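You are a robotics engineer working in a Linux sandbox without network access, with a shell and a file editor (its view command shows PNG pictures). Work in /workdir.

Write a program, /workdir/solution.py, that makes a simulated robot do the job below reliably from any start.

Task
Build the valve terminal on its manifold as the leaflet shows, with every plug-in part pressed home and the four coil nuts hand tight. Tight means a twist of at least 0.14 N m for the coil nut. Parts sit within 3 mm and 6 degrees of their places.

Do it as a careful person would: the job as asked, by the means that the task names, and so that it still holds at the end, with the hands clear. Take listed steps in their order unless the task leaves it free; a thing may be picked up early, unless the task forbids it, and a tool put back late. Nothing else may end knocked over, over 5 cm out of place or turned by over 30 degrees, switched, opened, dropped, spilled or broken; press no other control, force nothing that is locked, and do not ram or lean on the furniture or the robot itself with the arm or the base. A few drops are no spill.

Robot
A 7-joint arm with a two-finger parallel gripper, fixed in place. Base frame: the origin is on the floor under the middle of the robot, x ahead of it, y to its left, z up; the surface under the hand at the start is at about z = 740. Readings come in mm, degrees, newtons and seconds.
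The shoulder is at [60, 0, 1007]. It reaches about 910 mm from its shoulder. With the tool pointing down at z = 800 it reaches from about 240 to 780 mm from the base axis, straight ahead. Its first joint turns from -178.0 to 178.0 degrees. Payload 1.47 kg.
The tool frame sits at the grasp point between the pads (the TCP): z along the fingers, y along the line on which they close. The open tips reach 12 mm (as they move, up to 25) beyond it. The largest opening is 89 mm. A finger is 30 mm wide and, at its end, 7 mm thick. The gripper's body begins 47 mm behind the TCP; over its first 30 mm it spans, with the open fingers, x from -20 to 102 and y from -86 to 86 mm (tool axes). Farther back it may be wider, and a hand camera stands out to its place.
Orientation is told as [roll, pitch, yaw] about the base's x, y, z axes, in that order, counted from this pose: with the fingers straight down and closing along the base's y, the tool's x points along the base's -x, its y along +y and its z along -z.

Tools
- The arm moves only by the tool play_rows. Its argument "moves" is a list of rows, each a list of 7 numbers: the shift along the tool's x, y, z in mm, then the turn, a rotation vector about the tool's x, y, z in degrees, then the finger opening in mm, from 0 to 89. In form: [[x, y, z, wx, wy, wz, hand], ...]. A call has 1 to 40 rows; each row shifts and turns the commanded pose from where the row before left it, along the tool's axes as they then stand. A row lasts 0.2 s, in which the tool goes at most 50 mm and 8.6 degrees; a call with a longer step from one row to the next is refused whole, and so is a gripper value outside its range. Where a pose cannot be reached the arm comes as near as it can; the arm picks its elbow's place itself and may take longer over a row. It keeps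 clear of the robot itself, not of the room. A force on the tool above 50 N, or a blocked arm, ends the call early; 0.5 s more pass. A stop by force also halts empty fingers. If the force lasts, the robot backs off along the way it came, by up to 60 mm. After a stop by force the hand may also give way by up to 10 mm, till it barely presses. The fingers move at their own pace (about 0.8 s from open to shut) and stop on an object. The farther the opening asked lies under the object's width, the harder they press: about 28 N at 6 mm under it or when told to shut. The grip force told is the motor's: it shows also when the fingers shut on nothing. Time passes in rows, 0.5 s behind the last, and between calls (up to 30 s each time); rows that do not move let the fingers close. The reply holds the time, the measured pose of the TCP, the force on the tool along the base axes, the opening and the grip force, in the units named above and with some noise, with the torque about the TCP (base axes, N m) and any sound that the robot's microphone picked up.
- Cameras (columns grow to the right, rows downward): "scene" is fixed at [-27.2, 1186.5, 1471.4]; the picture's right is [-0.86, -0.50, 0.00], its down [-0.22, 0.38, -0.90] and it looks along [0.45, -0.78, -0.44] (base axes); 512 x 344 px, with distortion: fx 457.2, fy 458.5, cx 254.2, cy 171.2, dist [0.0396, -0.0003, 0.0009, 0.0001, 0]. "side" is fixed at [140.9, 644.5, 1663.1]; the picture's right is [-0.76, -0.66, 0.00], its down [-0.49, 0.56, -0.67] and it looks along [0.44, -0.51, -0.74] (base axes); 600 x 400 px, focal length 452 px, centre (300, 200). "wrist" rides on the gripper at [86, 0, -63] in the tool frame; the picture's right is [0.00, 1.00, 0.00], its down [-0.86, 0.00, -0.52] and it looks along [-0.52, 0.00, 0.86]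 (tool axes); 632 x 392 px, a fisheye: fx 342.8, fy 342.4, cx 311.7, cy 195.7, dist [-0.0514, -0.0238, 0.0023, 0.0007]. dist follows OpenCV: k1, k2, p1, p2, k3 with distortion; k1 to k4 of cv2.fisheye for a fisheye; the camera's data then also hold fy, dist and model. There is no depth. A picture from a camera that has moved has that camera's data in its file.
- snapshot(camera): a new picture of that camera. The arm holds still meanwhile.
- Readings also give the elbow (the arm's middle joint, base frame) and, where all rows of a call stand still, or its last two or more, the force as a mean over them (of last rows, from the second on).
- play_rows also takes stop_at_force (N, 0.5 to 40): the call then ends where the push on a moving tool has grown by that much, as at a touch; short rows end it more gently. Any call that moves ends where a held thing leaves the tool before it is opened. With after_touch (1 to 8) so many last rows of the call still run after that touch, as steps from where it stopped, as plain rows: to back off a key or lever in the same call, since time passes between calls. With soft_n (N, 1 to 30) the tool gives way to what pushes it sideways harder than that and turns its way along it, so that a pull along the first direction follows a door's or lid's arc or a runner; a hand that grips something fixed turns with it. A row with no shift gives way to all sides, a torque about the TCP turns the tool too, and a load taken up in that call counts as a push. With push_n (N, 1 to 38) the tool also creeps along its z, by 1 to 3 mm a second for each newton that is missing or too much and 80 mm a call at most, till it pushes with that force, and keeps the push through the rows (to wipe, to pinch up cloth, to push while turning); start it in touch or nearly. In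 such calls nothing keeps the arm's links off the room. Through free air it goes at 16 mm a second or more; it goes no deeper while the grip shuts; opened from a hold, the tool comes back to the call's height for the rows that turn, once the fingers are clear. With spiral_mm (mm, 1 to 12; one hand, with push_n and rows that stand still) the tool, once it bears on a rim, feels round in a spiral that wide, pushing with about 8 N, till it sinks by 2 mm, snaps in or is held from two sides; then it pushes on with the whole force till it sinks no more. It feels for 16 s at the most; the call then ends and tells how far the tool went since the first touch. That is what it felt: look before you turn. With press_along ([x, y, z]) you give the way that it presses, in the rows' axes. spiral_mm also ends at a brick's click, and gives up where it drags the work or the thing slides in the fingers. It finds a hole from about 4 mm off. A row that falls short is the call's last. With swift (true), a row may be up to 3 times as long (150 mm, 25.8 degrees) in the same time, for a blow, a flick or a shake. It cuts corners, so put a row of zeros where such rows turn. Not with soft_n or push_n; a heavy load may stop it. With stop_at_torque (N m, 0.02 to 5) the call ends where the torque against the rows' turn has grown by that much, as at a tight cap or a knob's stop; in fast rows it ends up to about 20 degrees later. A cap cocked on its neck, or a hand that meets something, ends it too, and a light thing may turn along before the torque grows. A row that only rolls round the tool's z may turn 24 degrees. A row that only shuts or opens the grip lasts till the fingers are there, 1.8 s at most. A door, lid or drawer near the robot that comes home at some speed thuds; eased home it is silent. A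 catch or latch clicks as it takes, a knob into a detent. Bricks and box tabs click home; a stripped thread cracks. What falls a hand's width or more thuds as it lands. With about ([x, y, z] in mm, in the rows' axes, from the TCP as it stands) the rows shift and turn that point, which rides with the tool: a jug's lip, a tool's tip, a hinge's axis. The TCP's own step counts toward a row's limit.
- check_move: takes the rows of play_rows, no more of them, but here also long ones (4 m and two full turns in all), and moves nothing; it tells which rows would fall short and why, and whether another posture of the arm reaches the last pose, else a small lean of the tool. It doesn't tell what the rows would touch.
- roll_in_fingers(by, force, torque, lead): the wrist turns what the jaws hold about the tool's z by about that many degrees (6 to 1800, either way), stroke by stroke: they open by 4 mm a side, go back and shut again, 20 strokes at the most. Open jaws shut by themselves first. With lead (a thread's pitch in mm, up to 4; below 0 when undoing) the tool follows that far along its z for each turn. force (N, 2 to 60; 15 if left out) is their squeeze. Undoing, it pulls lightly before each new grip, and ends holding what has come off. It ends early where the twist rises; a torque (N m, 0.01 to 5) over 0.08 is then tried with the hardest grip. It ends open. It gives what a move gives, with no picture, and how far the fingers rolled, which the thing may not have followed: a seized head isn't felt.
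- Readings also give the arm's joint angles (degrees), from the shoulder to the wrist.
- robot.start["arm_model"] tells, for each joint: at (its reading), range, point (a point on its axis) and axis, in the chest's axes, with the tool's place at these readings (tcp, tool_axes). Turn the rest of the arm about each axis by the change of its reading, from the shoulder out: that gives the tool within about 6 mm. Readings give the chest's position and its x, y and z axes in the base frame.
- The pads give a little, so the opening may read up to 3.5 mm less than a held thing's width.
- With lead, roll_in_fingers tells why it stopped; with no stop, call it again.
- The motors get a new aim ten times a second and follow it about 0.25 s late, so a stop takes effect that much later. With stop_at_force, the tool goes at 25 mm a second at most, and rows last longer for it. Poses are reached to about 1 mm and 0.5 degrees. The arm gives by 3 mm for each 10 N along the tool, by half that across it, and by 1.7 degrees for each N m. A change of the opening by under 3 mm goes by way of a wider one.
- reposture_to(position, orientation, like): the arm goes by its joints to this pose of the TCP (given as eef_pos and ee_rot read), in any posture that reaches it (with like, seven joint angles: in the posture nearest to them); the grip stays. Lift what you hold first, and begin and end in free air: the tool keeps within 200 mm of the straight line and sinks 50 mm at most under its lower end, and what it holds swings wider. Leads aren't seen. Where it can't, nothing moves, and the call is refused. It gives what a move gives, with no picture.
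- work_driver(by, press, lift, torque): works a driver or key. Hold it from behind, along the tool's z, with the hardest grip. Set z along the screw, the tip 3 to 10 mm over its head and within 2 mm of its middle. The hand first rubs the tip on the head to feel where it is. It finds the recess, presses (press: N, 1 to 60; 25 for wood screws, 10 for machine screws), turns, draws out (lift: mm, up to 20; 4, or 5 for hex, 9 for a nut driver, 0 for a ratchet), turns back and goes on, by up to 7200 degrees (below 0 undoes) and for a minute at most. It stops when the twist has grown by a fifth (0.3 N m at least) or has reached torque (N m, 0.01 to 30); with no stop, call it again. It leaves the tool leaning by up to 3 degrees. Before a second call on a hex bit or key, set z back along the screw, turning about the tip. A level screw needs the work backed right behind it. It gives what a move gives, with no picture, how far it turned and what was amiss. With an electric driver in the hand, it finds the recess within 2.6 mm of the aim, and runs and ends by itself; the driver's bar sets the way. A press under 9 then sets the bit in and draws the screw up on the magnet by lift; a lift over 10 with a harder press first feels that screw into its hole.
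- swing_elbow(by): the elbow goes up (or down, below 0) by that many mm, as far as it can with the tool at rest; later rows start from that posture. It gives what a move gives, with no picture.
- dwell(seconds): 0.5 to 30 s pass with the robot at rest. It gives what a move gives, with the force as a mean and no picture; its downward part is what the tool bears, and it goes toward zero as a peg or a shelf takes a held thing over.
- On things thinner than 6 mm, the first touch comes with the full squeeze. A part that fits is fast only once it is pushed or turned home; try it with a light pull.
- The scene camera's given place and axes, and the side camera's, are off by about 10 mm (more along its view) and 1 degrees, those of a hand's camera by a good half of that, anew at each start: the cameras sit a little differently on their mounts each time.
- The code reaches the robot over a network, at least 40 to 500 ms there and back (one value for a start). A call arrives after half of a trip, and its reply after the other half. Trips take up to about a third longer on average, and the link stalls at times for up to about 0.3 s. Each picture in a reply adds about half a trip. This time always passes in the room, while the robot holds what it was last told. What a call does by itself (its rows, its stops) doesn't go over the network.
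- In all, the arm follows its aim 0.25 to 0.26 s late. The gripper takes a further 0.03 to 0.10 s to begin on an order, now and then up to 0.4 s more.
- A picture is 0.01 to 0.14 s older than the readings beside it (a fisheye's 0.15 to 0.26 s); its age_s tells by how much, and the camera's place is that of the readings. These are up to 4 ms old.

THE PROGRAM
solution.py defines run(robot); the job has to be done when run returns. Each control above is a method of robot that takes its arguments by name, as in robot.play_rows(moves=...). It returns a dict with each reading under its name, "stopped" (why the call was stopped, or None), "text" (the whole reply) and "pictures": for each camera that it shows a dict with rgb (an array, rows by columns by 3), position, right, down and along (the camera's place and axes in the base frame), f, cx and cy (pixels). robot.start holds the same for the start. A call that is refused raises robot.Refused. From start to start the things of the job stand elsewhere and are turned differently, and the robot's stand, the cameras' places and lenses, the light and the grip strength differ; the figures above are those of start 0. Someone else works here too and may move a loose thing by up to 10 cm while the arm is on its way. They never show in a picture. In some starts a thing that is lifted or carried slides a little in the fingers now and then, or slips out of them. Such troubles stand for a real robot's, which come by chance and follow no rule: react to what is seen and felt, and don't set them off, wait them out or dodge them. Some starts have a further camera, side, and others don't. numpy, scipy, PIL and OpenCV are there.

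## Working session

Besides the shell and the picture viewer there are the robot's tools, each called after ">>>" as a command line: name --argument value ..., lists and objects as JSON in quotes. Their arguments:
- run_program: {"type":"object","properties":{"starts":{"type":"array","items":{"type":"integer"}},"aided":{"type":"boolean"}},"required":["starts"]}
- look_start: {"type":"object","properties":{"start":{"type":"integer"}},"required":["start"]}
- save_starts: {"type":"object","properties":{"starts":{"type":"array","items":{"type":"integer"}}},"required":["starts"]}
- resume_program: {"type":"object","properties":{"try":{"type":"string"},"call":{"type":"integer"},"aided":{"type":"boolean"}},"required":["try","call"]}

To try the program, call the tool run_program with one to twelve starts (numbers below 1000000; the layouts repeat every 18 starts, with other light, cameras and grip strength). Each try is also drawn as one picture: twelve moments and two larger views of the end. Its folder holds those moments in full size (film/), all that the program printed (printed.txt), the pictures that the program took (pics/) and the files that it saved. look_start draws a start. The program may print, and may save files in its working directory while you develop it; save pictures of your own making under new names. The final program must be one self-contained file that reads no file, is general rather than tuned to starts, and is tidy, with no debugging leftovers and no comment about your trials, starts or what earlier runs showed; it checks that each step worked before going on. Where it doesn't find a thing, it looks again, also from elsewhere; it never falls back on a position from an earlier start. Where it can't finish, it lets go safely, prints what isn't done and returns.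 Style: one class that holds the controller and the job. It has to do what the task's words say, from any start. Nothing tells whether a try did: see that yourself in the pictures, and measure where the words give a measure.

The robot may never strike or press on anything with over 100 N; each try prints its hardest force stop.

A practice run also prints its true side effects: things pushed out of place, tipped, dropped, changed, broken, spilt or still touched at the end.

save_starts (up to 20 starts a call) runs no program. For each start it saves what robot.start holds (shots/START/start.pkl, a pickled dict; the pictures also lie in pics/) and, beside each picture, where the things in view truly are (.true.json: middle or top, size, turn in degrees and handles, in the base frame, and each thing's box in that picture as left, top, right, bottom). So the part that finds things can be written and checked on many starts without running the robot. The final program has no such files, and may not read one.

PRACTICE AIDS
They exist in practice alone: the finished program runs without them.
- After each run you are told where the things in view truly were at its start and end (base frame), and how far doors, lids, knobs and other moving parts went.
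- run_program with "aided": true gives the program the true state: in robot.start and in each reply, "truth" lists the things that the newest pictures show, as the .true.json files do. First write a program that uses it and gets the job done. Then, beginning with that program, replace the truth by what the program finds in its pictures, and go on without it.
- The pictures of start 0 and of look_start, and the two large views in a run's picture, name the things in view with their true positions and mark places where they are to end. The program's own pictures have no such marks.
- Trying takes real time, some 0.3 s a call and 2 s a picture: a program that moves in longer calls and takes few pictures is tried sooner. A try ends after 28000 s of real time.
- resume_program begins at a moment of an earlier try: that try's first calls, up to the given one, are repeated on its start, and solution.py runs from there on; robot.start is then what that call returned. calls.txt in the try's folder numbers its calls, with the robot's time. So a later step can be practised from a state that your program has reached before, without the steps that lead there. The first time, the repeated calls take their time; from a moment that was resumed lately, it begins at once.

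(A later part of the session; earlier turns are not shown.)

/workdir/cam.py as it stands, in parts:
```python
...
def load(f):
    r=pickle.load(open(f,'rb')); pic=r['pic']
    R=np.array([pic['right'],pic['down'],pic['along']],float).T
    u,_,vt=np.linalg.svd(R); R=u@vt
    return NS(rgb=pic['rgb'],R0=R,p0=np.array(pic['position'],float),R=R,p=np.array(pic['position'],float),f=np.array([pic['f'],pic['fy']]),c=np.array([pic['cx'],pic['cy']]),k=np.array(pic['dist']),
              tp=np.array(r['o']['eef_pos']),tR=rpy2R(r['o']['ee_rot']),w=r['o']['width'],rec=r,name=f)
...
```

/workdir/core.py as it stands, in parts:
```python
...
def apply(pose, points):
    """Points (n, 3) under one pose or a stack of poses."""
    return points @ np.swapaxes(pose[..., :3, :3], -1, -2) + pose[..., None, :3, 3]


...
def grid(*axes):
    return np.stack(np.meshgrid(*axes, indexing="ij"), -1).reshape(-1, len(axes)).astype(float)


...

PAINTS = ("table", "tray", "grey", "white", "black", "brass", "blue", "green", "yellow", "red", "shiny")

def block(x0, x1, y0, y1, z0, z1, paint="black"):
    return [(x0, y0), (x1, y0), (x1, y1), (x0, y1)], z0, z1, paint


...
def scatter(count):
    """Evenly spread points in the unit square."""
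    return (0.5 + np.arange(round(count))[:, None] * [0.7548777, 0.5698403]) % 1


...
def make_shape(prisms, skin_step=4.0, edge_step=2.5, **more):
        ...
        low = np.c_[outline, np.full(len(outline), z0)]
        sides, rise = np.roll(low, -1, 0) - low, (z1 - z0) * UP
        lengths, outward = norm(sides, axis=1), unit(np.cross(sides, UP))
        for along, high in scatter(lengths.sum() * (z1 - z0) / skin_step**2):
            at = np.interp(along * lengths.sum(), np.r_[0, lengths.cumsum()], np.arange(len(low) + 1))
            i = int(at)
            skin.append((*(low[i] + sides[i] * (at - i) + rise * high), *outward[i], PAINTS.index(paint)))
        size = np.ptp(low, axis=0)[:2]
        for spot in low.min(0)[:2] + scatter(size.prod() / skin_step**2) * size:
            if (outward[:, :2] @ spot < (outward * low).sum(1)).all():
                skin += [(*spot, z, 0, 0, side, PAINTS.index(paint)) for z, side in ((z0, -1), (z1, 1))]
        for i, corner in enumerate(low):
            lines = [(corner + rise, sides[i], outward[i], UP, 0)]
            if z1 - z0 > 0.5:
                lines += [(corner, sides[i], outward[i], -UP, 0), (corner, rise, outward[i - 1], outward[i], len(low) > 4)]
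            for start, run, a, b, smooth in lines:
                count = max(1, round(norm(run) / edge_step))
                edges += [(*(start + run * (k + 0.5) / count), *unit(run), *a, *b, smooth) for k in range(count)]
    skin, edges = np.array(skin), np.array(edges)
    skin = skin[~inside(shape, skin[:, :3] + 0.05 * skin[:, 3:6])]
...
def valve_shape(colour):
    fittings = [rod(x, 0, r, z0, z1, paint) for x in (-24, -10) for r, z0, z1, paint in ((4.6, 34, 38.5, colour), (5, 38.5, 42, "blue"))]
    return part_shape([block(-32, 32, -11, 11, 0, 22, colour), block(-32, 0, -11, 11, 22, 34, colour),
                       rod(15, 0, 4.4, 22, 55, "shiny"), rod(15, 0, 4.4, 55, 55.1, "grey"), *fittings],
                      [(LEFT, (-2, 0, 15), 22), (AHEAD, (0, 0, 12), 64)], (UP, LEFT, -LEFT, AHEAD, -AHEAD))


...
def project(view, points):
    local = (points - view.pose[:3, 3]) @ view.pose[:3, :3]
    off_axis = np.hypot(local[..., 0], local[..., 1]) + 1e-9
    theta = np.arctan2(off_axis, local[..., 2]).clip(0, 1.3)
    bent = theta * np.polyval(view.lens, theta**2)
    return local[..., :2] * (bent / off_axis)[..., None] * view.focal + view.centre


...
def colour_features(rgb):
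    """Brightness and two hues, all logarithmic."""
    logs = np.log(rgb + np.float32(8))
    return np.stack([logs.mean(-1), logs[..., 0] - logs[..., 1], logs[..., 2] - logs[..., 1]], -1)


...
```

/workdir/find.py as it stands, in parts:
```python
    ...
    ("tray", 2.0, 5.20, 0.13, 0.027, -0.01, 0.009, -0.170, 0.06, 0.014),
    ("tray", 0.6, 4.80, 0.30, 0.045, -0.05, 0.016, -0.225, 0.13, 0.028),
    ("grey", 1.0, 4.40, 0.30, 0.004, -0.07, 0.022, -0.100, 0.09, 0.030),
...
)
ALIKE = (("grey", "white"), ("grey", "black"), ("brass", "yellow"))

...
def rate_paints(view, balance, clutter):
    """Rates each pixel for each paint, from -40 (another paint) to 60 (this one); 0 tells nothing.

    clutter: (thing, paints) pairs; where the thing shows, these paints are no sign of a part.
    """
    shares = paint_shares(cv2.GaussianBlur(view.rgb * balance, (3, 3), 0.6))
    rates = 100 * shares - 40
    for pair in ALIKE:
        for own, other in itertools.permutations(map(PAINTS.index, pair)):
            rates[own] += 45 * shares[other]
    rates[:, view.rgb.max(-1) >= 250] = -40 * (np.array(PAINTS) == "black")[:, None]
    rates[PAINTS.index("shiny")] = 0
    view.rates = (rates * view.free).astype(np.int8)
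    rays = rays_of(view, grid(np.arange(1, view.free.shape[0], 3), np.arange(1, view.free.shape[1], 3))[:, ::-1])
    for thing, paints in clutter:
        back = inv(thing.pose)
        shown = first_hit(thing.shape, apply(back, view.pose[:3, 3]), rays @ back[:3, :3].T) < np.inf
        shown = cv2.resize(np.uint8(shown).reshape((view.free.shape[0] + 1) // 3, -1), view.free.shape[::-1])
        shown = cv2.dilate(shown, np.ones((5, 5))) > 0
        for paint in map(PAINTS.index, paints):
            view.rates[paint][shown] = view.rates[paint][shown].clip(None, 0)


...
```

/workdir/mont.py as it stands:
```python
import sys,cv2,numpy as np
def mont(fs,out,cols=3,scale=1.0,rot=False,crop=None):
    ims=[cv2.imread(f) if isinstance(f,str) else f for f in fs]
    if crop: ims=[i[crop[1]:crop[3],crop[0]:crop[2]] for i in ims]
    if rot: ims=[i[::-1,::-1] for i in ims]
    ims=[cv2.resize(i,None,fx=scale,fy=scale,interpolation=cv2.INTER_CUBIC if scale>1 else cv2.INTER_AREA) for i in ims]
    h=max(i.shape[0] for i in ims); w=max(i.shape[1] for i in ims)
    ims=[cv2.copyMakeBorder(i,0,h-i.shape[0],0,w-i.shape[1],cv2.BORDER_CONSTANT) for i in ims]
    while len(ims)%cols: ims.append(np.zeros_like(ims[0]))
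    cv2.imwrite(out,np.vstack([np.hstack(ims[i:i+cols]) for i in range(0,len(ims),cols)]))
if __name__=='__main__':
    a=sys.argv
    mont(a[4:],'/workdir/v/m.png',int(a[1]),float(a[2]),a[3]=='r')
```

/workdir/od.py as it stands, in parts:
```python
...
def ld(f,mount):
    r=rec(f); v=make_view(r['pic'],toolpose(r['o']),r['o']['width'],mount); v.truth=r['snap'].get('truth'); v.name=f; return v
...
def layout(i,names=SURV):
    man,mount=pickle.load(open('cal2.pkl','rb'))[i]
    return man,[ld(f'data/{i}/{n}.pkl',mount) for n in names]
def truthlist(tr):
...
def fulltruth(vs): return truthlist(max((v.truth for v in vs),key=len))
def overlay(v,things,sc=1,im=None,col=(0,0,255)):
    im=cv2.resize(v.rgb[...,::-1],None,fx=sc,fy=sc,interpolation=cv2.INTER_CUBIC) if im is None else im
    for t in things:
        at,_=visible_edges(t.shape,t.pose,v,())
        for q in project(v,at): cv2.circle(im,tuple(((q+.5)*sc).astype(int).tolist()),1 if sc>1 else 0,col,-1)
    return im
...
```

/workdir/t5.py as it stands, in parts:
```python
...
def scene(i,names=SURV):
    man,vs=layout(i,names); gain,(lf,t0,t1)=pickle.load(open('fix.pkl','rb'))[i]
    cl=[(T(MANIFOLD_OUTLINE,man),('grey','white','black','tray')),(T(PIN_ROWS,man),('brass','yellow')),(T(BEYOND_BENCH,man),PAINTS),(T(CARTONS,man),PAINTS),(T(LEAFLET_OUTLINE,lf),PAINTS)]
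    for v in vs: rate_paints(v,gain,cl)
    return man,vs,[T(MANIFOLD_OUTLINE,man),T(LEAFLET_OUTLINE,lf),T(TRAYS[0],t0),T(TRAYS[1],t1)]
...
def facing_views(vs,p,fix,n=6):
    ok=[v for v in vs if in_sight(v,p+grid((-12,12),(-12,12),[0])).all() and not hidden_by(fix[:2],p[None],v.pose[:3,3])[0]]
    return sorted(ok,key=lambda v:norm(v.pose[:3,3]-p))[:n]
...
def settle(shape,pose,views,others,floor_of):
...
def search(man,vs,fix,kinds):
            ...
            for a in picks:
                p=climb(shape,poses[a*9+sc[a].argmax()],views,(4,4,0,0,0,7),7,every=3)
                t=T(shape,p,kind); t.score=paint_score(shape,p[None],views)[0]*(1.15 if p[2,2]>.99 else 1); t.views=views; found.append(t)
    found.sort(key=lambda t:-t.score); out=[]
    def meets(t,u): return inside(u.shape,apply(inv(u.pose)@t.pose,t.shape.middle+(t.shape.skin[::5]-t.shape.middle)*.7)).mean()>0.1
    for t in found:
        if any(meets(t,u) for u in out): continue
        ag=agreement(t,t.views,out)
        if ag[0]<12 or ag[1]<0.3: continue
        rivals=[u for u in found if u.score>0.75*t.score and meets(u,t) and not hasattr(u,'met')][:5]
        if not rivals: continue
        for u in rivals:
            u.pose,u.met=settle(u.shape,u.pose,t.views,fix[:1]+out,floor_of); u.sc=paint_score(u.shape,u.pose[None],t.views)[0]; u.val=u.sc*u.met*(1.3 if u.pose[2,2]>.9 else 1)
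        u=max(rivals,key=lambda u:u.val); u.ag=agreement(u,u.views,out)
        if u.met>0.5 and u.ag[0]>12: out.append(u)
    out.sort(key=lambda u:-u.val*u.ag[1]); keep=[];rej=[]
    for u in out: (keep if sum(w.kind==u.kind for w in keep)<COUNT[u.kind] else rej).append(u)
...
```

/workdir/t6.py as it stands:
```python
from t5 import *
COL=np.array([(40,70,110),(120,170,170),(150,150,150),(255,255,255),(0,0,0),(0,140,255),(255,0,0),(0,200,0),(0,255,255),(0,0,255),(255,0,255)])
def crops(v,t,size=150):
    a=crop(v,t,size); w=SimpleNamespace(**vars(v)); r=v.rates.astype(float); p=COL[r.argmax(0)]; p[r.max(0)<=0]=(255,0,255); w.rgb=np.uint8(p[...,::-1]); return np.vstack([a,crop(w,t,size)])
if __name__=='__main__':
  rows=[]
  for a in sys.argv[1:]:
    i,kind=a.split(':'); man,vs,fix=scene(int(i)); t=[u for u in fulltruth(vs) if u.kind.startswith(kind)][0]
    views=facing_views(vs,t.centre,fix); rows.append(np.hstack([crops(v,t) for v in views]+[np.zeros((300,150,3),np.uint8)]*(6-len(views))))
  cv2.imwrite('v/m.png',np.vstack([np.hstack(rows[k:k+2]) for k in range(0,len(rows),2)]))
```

View /workdir/v/m.png

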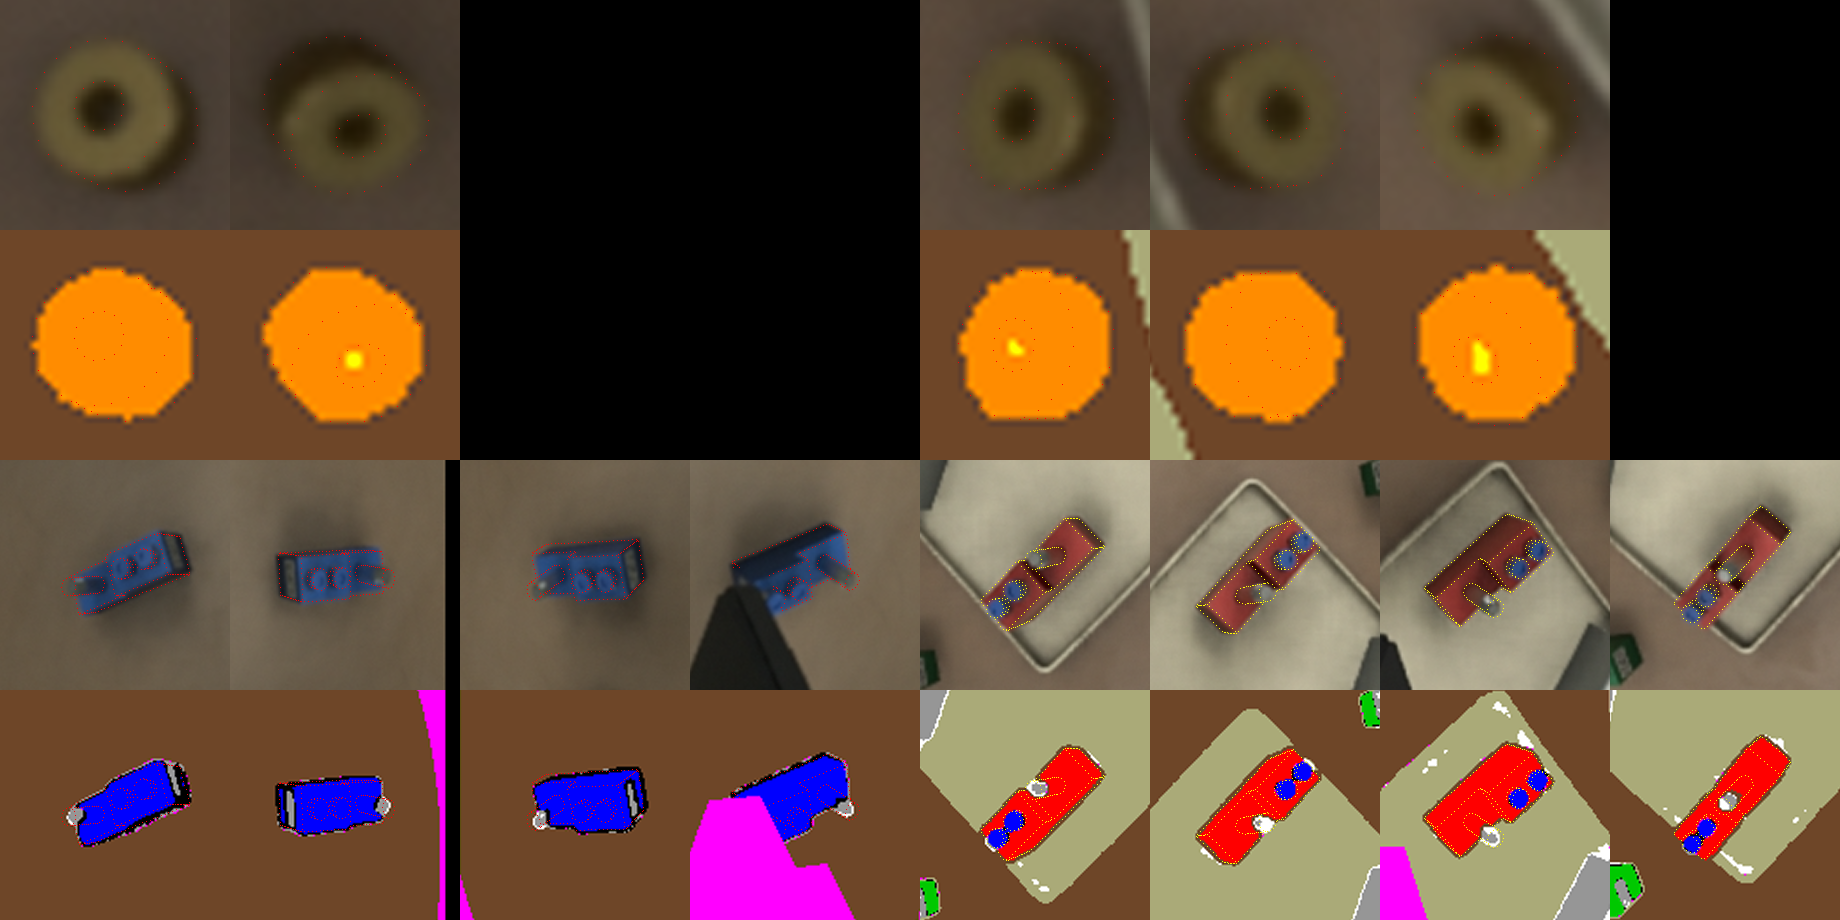

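```bash
cd /workdir; export OMP_NUM_THREADS=1; python3 - <<'E'
s=open('core.py').read()
s=s.replace('''        for spot in low.min(0)[:2] + scatter(size.prod() / skin_step**2) * size:
            if (outward[:, :2] @ spot < (outward * low).sum(1)).all():
                skin += [(*spot, z, 0, 0, side, PAINTS.index(paint)) for z, side in ((z0, -1), (z1, 1))]
''','''        spots = low.min(0)[:2] + scatter(size.prod() / skin_step**2) * size
        spots = spots[(spots @ outward[:, :2].T < (outward * low).sum(1)).all(1)]
        skin += [(*spot, z, 0, 0, side, PAINTS.index(paint)) for z, side in ((z0, -1), (z1, 1)) for spot in spots]
''')
s=s.replace('''block(-32, 0, -11, 11, 22, 34, colour),''','''block(-32, 0, -11, 11, 22, 34, colour), block(-32.1, -32, -10, 10, 9, 21, "shiny"),''')
open('core.py','w').write(s)
E
python3 t5.py 0 1 2 3 4 5 6 7 8 > a.txt & python3 t5.py 9 10 11 12 13 14 15 16 17 > b.txt; wait; cat a.txt b.txt | head -70
```

```text
== 0 17 3.4 rej [] weak []
   ('gauge', 649, 47, 85) [ 179. -251.   18.] 85
== 1 17 4.6 rej [] weak []
== 2 17 3.6 rej [] weak []
   ('gauge', 532, 37, 71) [  86. -283.   19.] 59
== 3 17 3.3 rej [] weak []
   ('silenc', 96, 28, 75) [ -57. -301.   25.] [-0.5 -0.2 -2.3] 0 1 0 6
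== 4 17 4.2 rej [] weak []
== 5 17 3.2 rej [] weak []
   ('nut', 151, 35, 80) [ -23. -212.    6.] [-0.5 -1.3 -3.3] 0 0 24 4
== 6 15 2.9 rej [] weak []
  MISS silencer [ 133. -249.   28.] 0 3 [13.2  1. ]
  MISS silencer [-143. -146.   24.] 0 5 [12.8  1. ]
== 7 17 4.1 rej [] weak []
== 8 17 3.3 rej [] weak []
   ('silenc', 85, 37, 79) [ 300. -249.   24.] [-1.9  0.7 -0.1] 0 0 0 2
== 9 17 3.1 rej [] weak []
== 10 17 5.0 rej [] weak [('silenc', 109, 20, 81)]
== 11 16 4.3 rej [] weak []
  MISS silencer [ -46. -134.   29.] 0 5 [37.6  0.2]
   ('gauge', 499, 42, 76) [ -23. -240.   24.] 90
== 12 17 3.0 rej [] weak []
   ('gauge', 563, 39, 84) [-119. -179.   22.] 180
== 13 17 3.2 rej [] weak []
   ('coil', 485, 47, 79) [ -18. -444.   16.] [-0.4 -0.2 -1.7] -2 4 0 4
== 14 17 4.3 rej [] weak []
== 15 16 3.3 rej [] weak []
  MISS nut [-164. -522.    6.] 0 1 [48.8  1. ]
   ('coil', 500, 45, 70) [ 187. -371.   10.] [ 0.7 -0.4 -2.2] 0 1 0 5
== 16 17 3.1 rej [] weak [('silenc', 85, 20, 78)]
   ('gauge', 554, 38, 77) [  86. -356.   19.] 59
== 17 17 3.2 rej [] weak []
```

```bash
cd /workdir; export OMP_NUM_THREADS=1; cat > t8.py <<'E'
from t5 import *
from t6 import crops
rows=[]
for i,k,n in ((6,'silencer',0),(6,'silencer',1),(11,'silencer',0),(11,'silencer',1),(10,'silencer',0),(16,'silencer',1)):
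    man,vs,fix=scene(i); t=[t for t in fulltruth(vs) if t.kind==k][n]
    views=facing_views(vs,t.centre,fix)
    rows.append(np.hstack([crops(v,t,180) for v in views[:5]]+[np.zeros((360,180,3),np.uint8)]*(5-len(views[:5]))))
cv2.imwrite('v/m.png',np.vstack([np.hstack(rows[k:k+2]) for k in range(0,len(rows),2)]))
r=np.load('cols.npy'); f=colour_features(r[:,:3]*r[:,3:6])
for i in range(18):
    a=np.median(f[(r[:,8]==i)&(r[:,6]==1)],0); s=f[(r[:,8]==i)&(r[:,6]==3)&(r[:,7]==9)]; 
    print(i,(a*100).round(),np.median((s-np.outer(s[:,0]-5.1,(0,-.05,.09)))*100,0).round(),end='|')
E
python3 t8.py
```

```text
0 [527.   3. -17.] [505.   2. -12.]|1 [522.   3. -16.] [499.   2. -10.]|2 [523.   4. -15.] [461.   2. -10.]|3 [523.   2. -18.] [496.   1. -14.]|4 [522.   2. -17.] [500.   1. -13.]|5 [518.   3. -18.] [502.   2. -12.]|6 [526.   3. -17.] [506.   3. -14.]|7 [521.   2. -18.] [479.   1. -13.]|8 [513.   3. -18.] [487.   3. -11.]|9 [520.   2. -16.] [498.   2. -11.]|10 [521.   3. -15.] [473.   4. -10.]|11 [515.   3. -17.] [482.   2. -10.]|12 [520.   3. -16.] [500.   3. -12.]|13 [525.   2. -17.] [504.   1. -13.]|14 [524.   3. -16.] [506.   2. -11.]|15 [520.   3. -17.] [477.   3. -12.]|16 [518.   3. -17.] [498.   3. -13.]|17 [517.   2. -16.] [497.   1. -10.]|
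```

View /workdir/v/m.png

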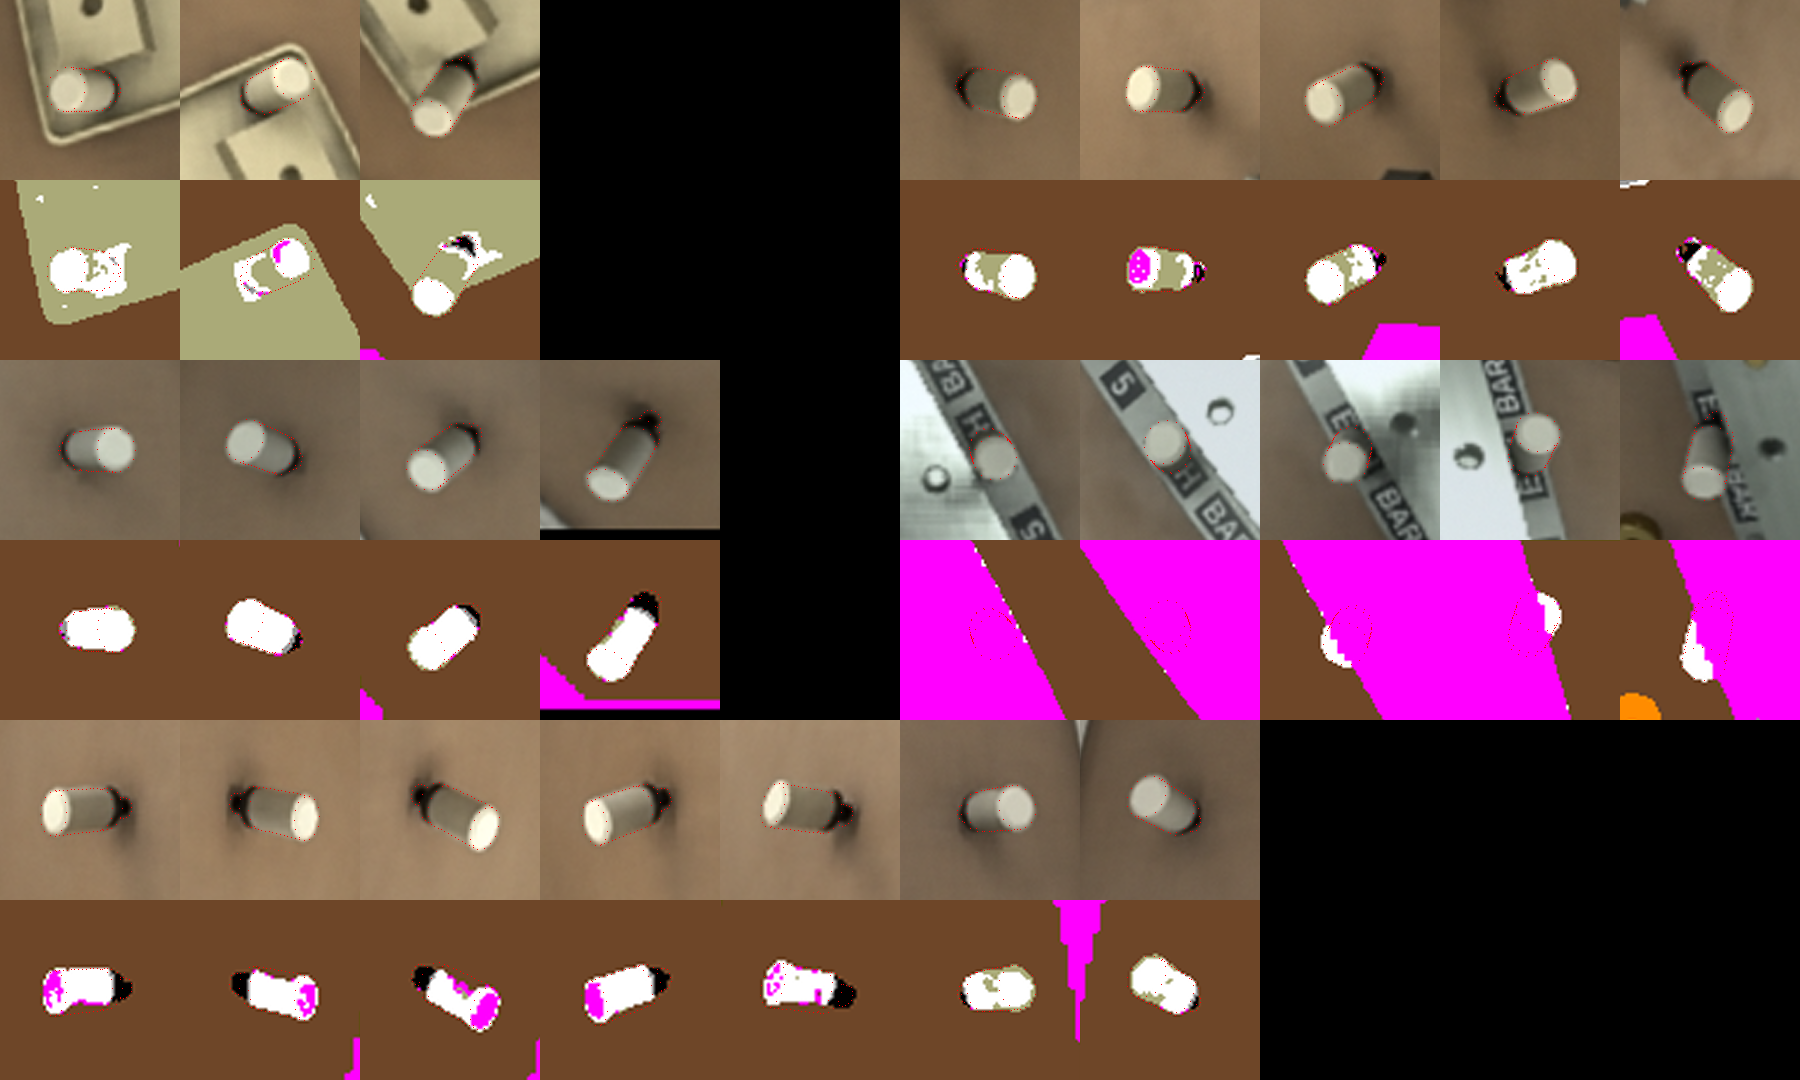

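```bash
cd /workdir; export OMP_NUM_THREADS=1; python3 - <<'E'
s=open('core.py').read()
s=s.replace('"yellow", "red", "shiny")','"yellow", "red", "shade", "shiny")')
open('core.py','w').write(s)
s=open('find.py').read()
s=s.replace('("tray", 0.6, 4.80','("shade", 0.6, 4.80')
s=s.replace('''ALIKE = (("grey", "white"), ("grey", "black"), ("brass", "yellow"))''','''ALIKE = (("grey", "white", 45), ("grey", "black", 45), ("brass", "yellow", 45), ("white", "shade", 60), ("tray", "shade", 100))''')
s=s.replace('''    for pair in ALIKE:
        for own, other in itertools.permutations(map(PAINTS.index, pair)):
            rates[own] += 45 * shares[other]''','''    for *pair, likeness in ALIKE:
        for own, other in itertools.permutations(map(PAINTS.index, pair)):
            rates[own] += likeness * shares[other]''')
open('find.py','w').write(s)
s=open('t5.py').read()
s=s.replace("ag[1]<0.3","ag[1]<0.15").replace("n=6):","n=8):")
open('t5.py','w').write(s)
E
sed -i 's/(0,0,255),(255,0,255)\])/(0,0,255),(100,140,140),(255,0,255)])/' t6.py
python3 t5.py 0 1 2 3 4 5 6 7 8 > a.txt & python3 t5.py 9 10 11 12 13 14 15 16 17 > b.txt; wait; cat a.txt b.txt | grep -v gauge | head -70; ls runs/010_start0 runs/012_start*/*.pkl
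```

```text
== 0 17 3.6 rej [] weak []
   ('silenc', 45, 32, 82) [ -51. -135.   28.] [ 0.1 -0.  -2.1] 0 0 0 5
== 1 17 4.8 rej [] weak []
== 2 17 3.9 rej [] weak []
== 3 17 3.7 rej [] weak []
   ('silenc', 111, 31, 76) [ -57. -301.   26.] [-0.6 -0.1 -2. ] 0 1 0 6
== 4 17 4.6 rej [] weak []
== 5 17 3.7 rej [] weak []
   ('nut', 151, 35, 80) [ -23. -212.    6.] [-0.5 -1.3 -3.3] 0 0 24 4
== 6 17 3.5 rej [] weak [('silenc', 88, 20, 75)]
== 7 17 4.9 rej [] weak []
== 8 17 3.8 rej [] weak []
   ('silenc', 93, 38, 78) [ 300. -249.   24.] [-1.8  0.7 -0.1] 0 0 0 2
== 9 17 3.0 rej [] weak []
== 10 17 4.7 rej [] weak []
== 11 17 4.4 rej [] weak []
== 12 17 3.3 rej [] weak []
== 13 17 3.6 rej [] weak []
   ('coil', 485, 47, 79) [ -18. -444.   16.] [-0.4 -0.2 -1.7] -2 4 0 4
== 14 17 4.9 rej [] weak []
== 15 16 4.0 rej [] weak []
  MISS nut [-164. -522.    6.] 0 1 [48.8  1. ]
   ('coil', 500, 45, 70) [ 187. -371.   10.] [ 0.7 -0.4 -2.2] 0 1 0 5
== 16 17 3.5 rej [] weak []
== 17 17 3.8 rej [] weak []
runs/012_start108/coil_after.pkl
runs/012_start108/nut_on.pkl
runs/012_start108/v.pkl
runs/012_start108/valve_after.pkl
runs/012_start18/plate_after.pkl
runs/012_start36/plate_after.pkl
runs/012_start5/gauge_after.pkl
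runs/012_start54/silencer_after.pkl
runs/012_start72/silencer_after.pkl
runs/012_start90/coil_after.pkl
runs/012_start90/n.pkl
runs/012_start90/nut_on.pkl
runs/012_start90/v.pkl
runs/012_start90/valve_after.pkl

runs/010_start0:
calls.txt
coil_above.pkl
coil_above.png
coil_after.pkl
coil_after.png
coil_seated.pkl
coil_seated.png
film
film.png
log.txt
nut_above.pkl
nut_above.png
pics
plate_above.pkl
plate_above.png
plate_after.pkl
plate_after.png
plate_seated.pkl
plate_seated.png
printed.txt
solution.py
valve_above.pkl
valve_above.png
valve_after.pkl
valve_after.png
valve_seated.pkl
valve_seated.png
```

```bash
cd /workdir; export OMP_NUM_THREADS=1
cat > t9.py <<'E'
from t5 import *
man,mount=pickle.load(open('cal2.pkl','rb'))[0]; gain=pickle.load(open('fix.pkl','rb'))[0][0]
ims=[];ims2=[]
COL=np.array([(40,70,110),(120,170,170),(150,150,150),(255,255,255),(0,0,0),(0,140,255),(255,0,0),(0,200,0),(0,255,255),(0,0,255),(100,140,140),(255,0,255)])
for n in ('plate_above','valve_above','coil_above','nut_above','coil_after','valve_after'):
    v=ld(f'runs/010_start0/{n}.pkl',mount); rate_paints(v,gain,[]); tr=truthlist(v.truth)
    t=min(tr,key=lambda t:norm(t.centre-v.tool[:3,3])); print(n,t.kind,v.opening,(inv(v.tool)@t.pose)[:3,3],t.tilt)
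    ims.append(overlay(v,[t])); r=v.rates.astype(float); p=COL[r.argmax(0)]; p[r.max(0)<=0]=(255,0,255); ims2.append(np.uint8(p))
cv2.imwrite('v/m.png',np.vstack([np.hstack(ims[:3]),np.hstack(ims2[:3]),np.hstack(ims[3:])]))
E
python3 t9.py
```

```text
plate_above blanking plate 21.7 [-0.75  0.09 30.8 ] 0
valve_above yellow valve 21.7 [ 0.25  0.04 34.2 ] 2
coil_above coil 23.7 [-0.69  0.56 30.9 ] 1
nut_above nut 20.9 [-0.85  0.25 28.2 ] 0
coil_after coil 33.6 [  1.21  -0.68 138.  ] 1
valve_after yellow valve 31.5 [  0.75  -0.7  112.6 ] 0
```

View /workdir/v/m.png

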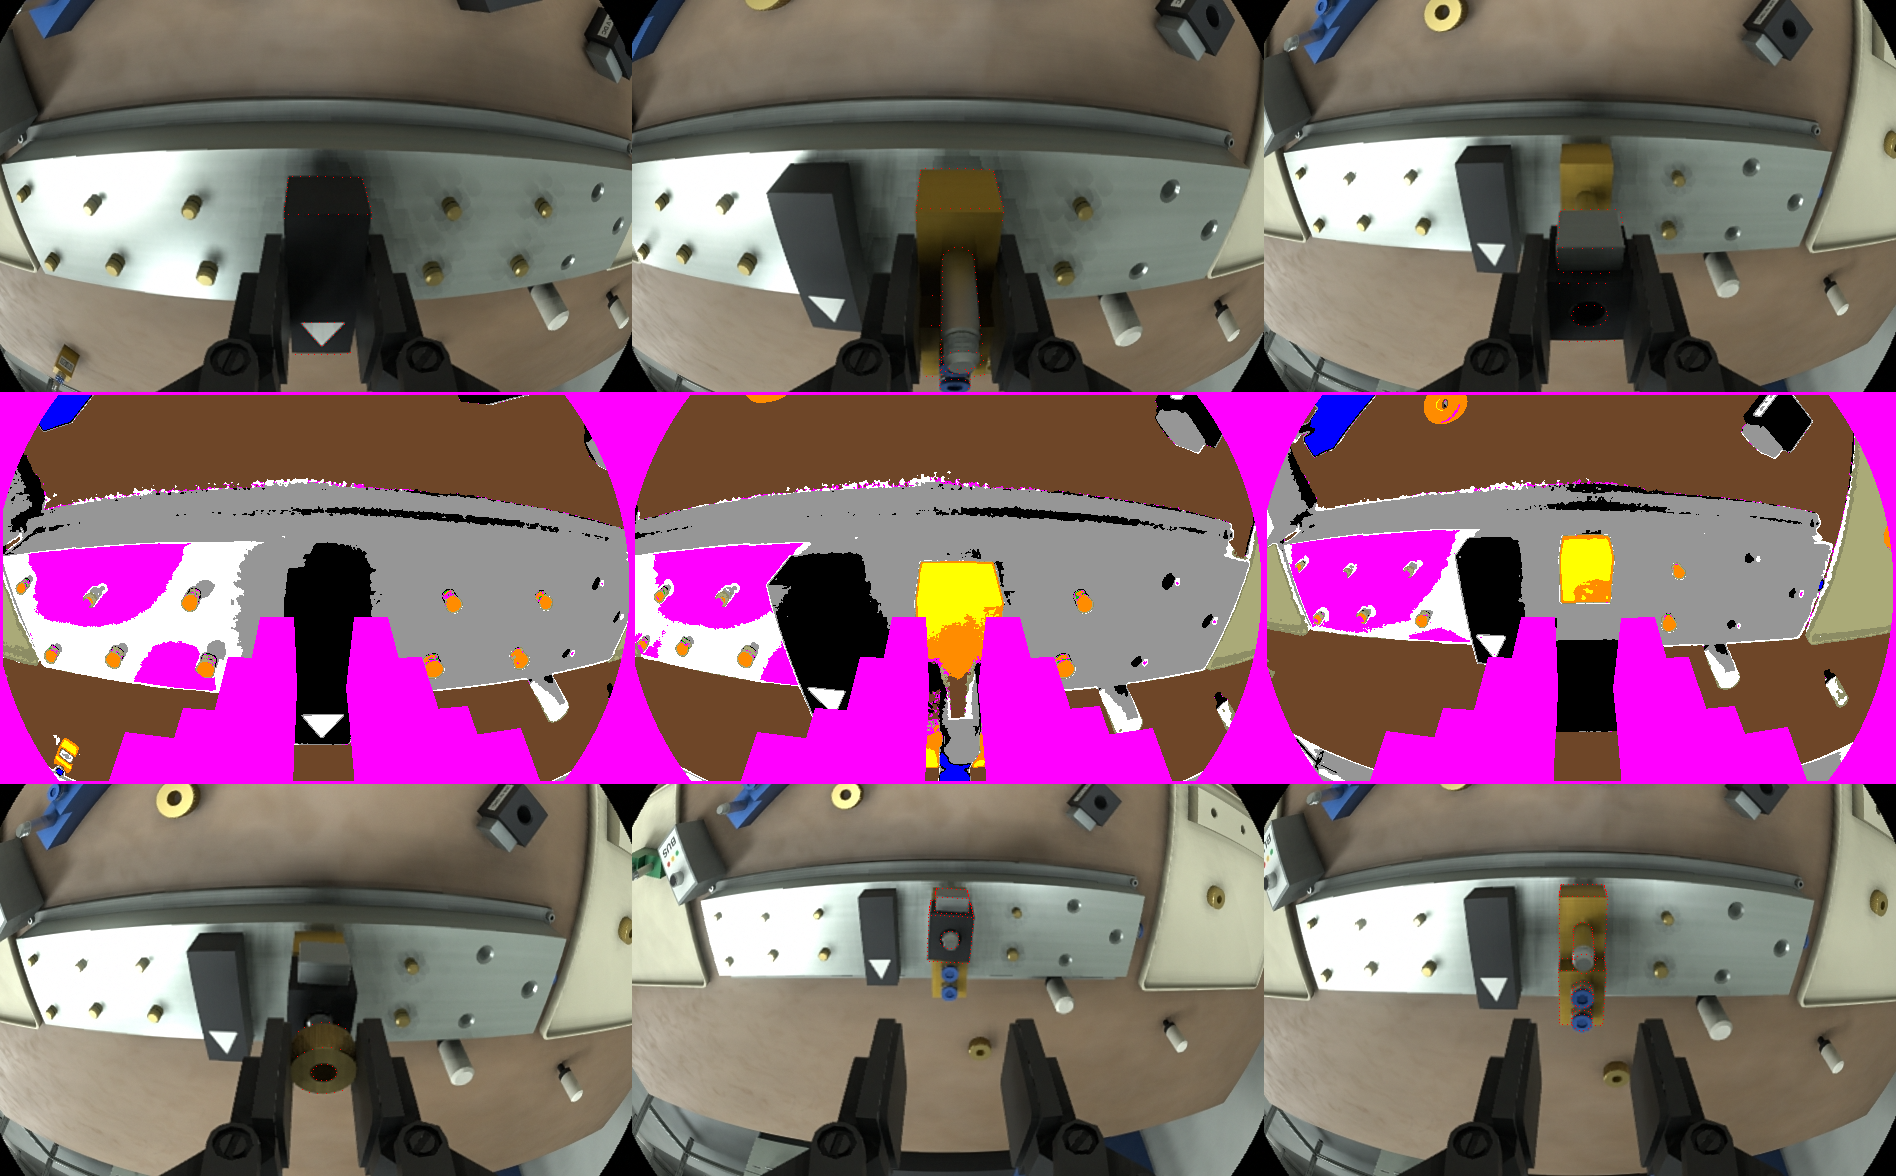

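```bash
cd /workdir; export OMP_NUM_THREADS=1
python3 - <<'E'
import cv2,glob,numpy as np
fs=sorted(glob.glob('runs/010_start0/film/*')); print(len(fs),cv2.imread(fs[0]).shape,[f.split('/')[-1] for f in fs])
E
python3 mont.py 3 1 n $(ls runs/010_start0/film/*.png | sed -n '2p;4p;7p') $(ls runs/013*/film/*.png | sed -n '2p;4p;7p')
```

```text
12 (400, 640, 3) ['00_0s.png', '01_14s.png', '02_32s.png', '03_42s.png', '04_58s.png', '05_73s.png', '06_88s.png', '07_100s.png', '08_119s.png', '09_132s.png', '10_156s.png', '11_169s.png']
```

View /workdir/v/m.png

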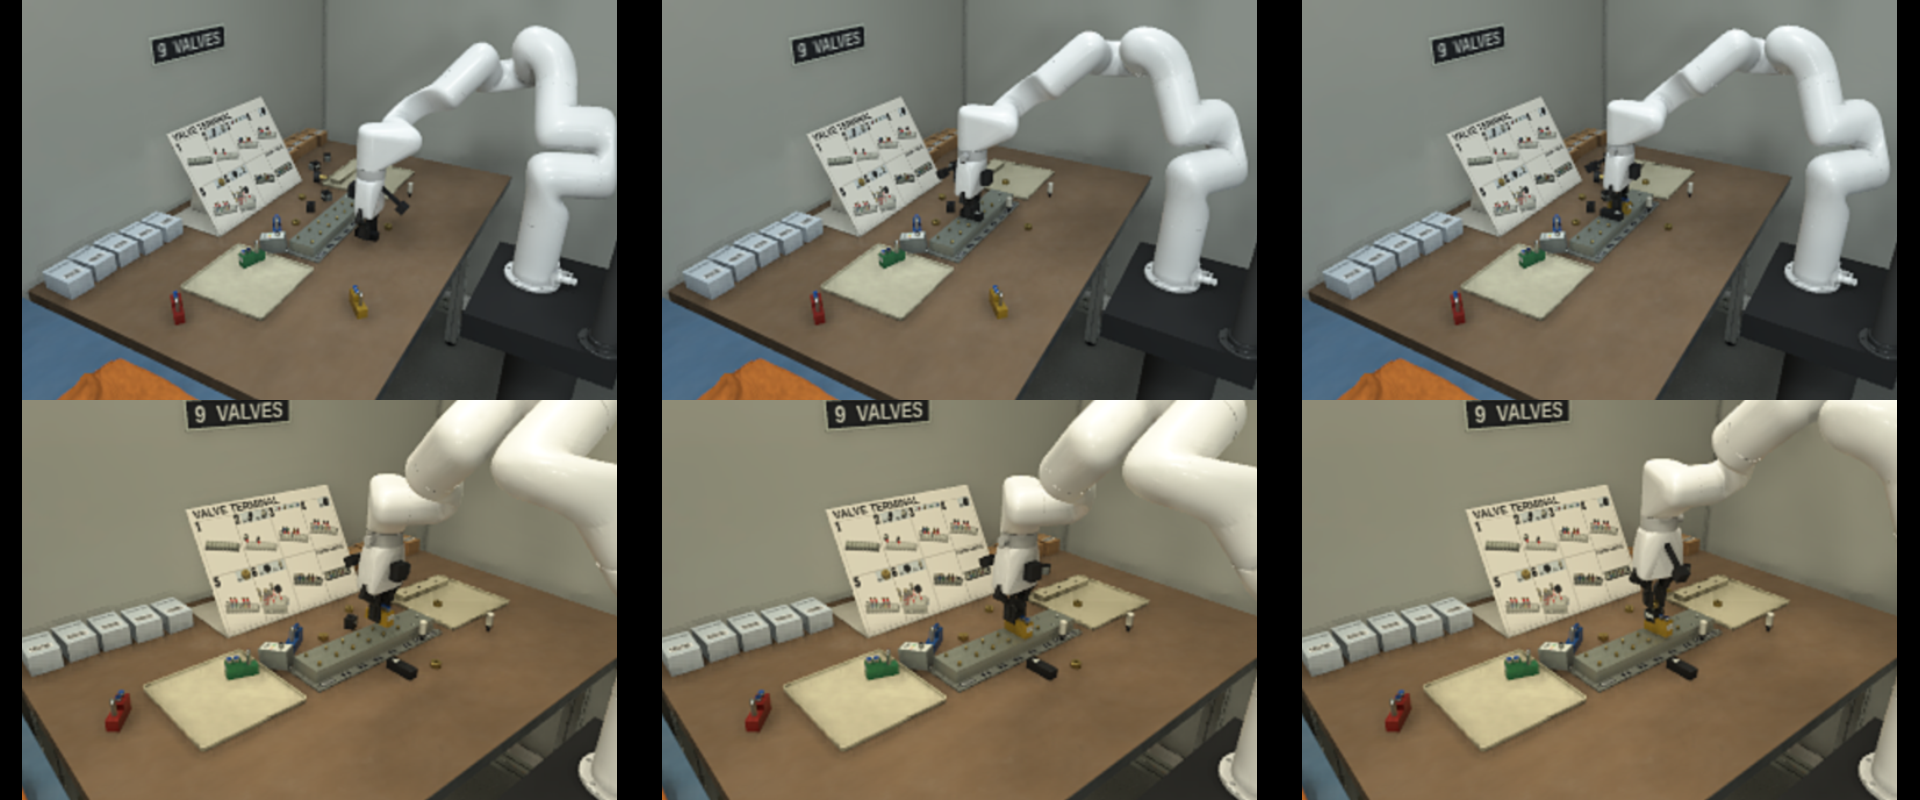

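```bash
cd /workdir; export OMP_NUM_THREADS=1; cat > t7.py <<'E'
from t5 import *
ims=[]
for i,n in ((2,'s00'),(2,'s10'),(4,'s00'),(4,'s10'),(10,'s06'),(10,'s16')):
    man,vs=layout(i,[n]); v=vs[0]; im=np.uint8(np.clip(v.rgb[...,::-1]*1.3,0,255)).copy()
    for (x,y),c in (((450,-620),(0,0,255)),((450,-700),(0,255,0)),((450,-780),(255,0,0))):
        for q in project(v,apply(man,grid([x],[y],np.arange(-600,200,12)))): cv2.circle(im,tuple(q.astype(int).tolist()),1,c,-1)
    for q in project(v,apply(man,np.r_[grid(np.arange(-350,450,20),[-615,595],[0]),grid([-350,450],np.arange(-615,595,20),[0])])): cv2.circle(im,tuple(q.astype(int).tolist()),1,(0,255,255),-1)
    ims.append(im)
cv2.imwrite('v/m.png',np.vstack([np.hstack(ims[k:k+3]) for k in range(0,len(ims),3)]))
E
python3 t7.py
```

```text
(no output)
```

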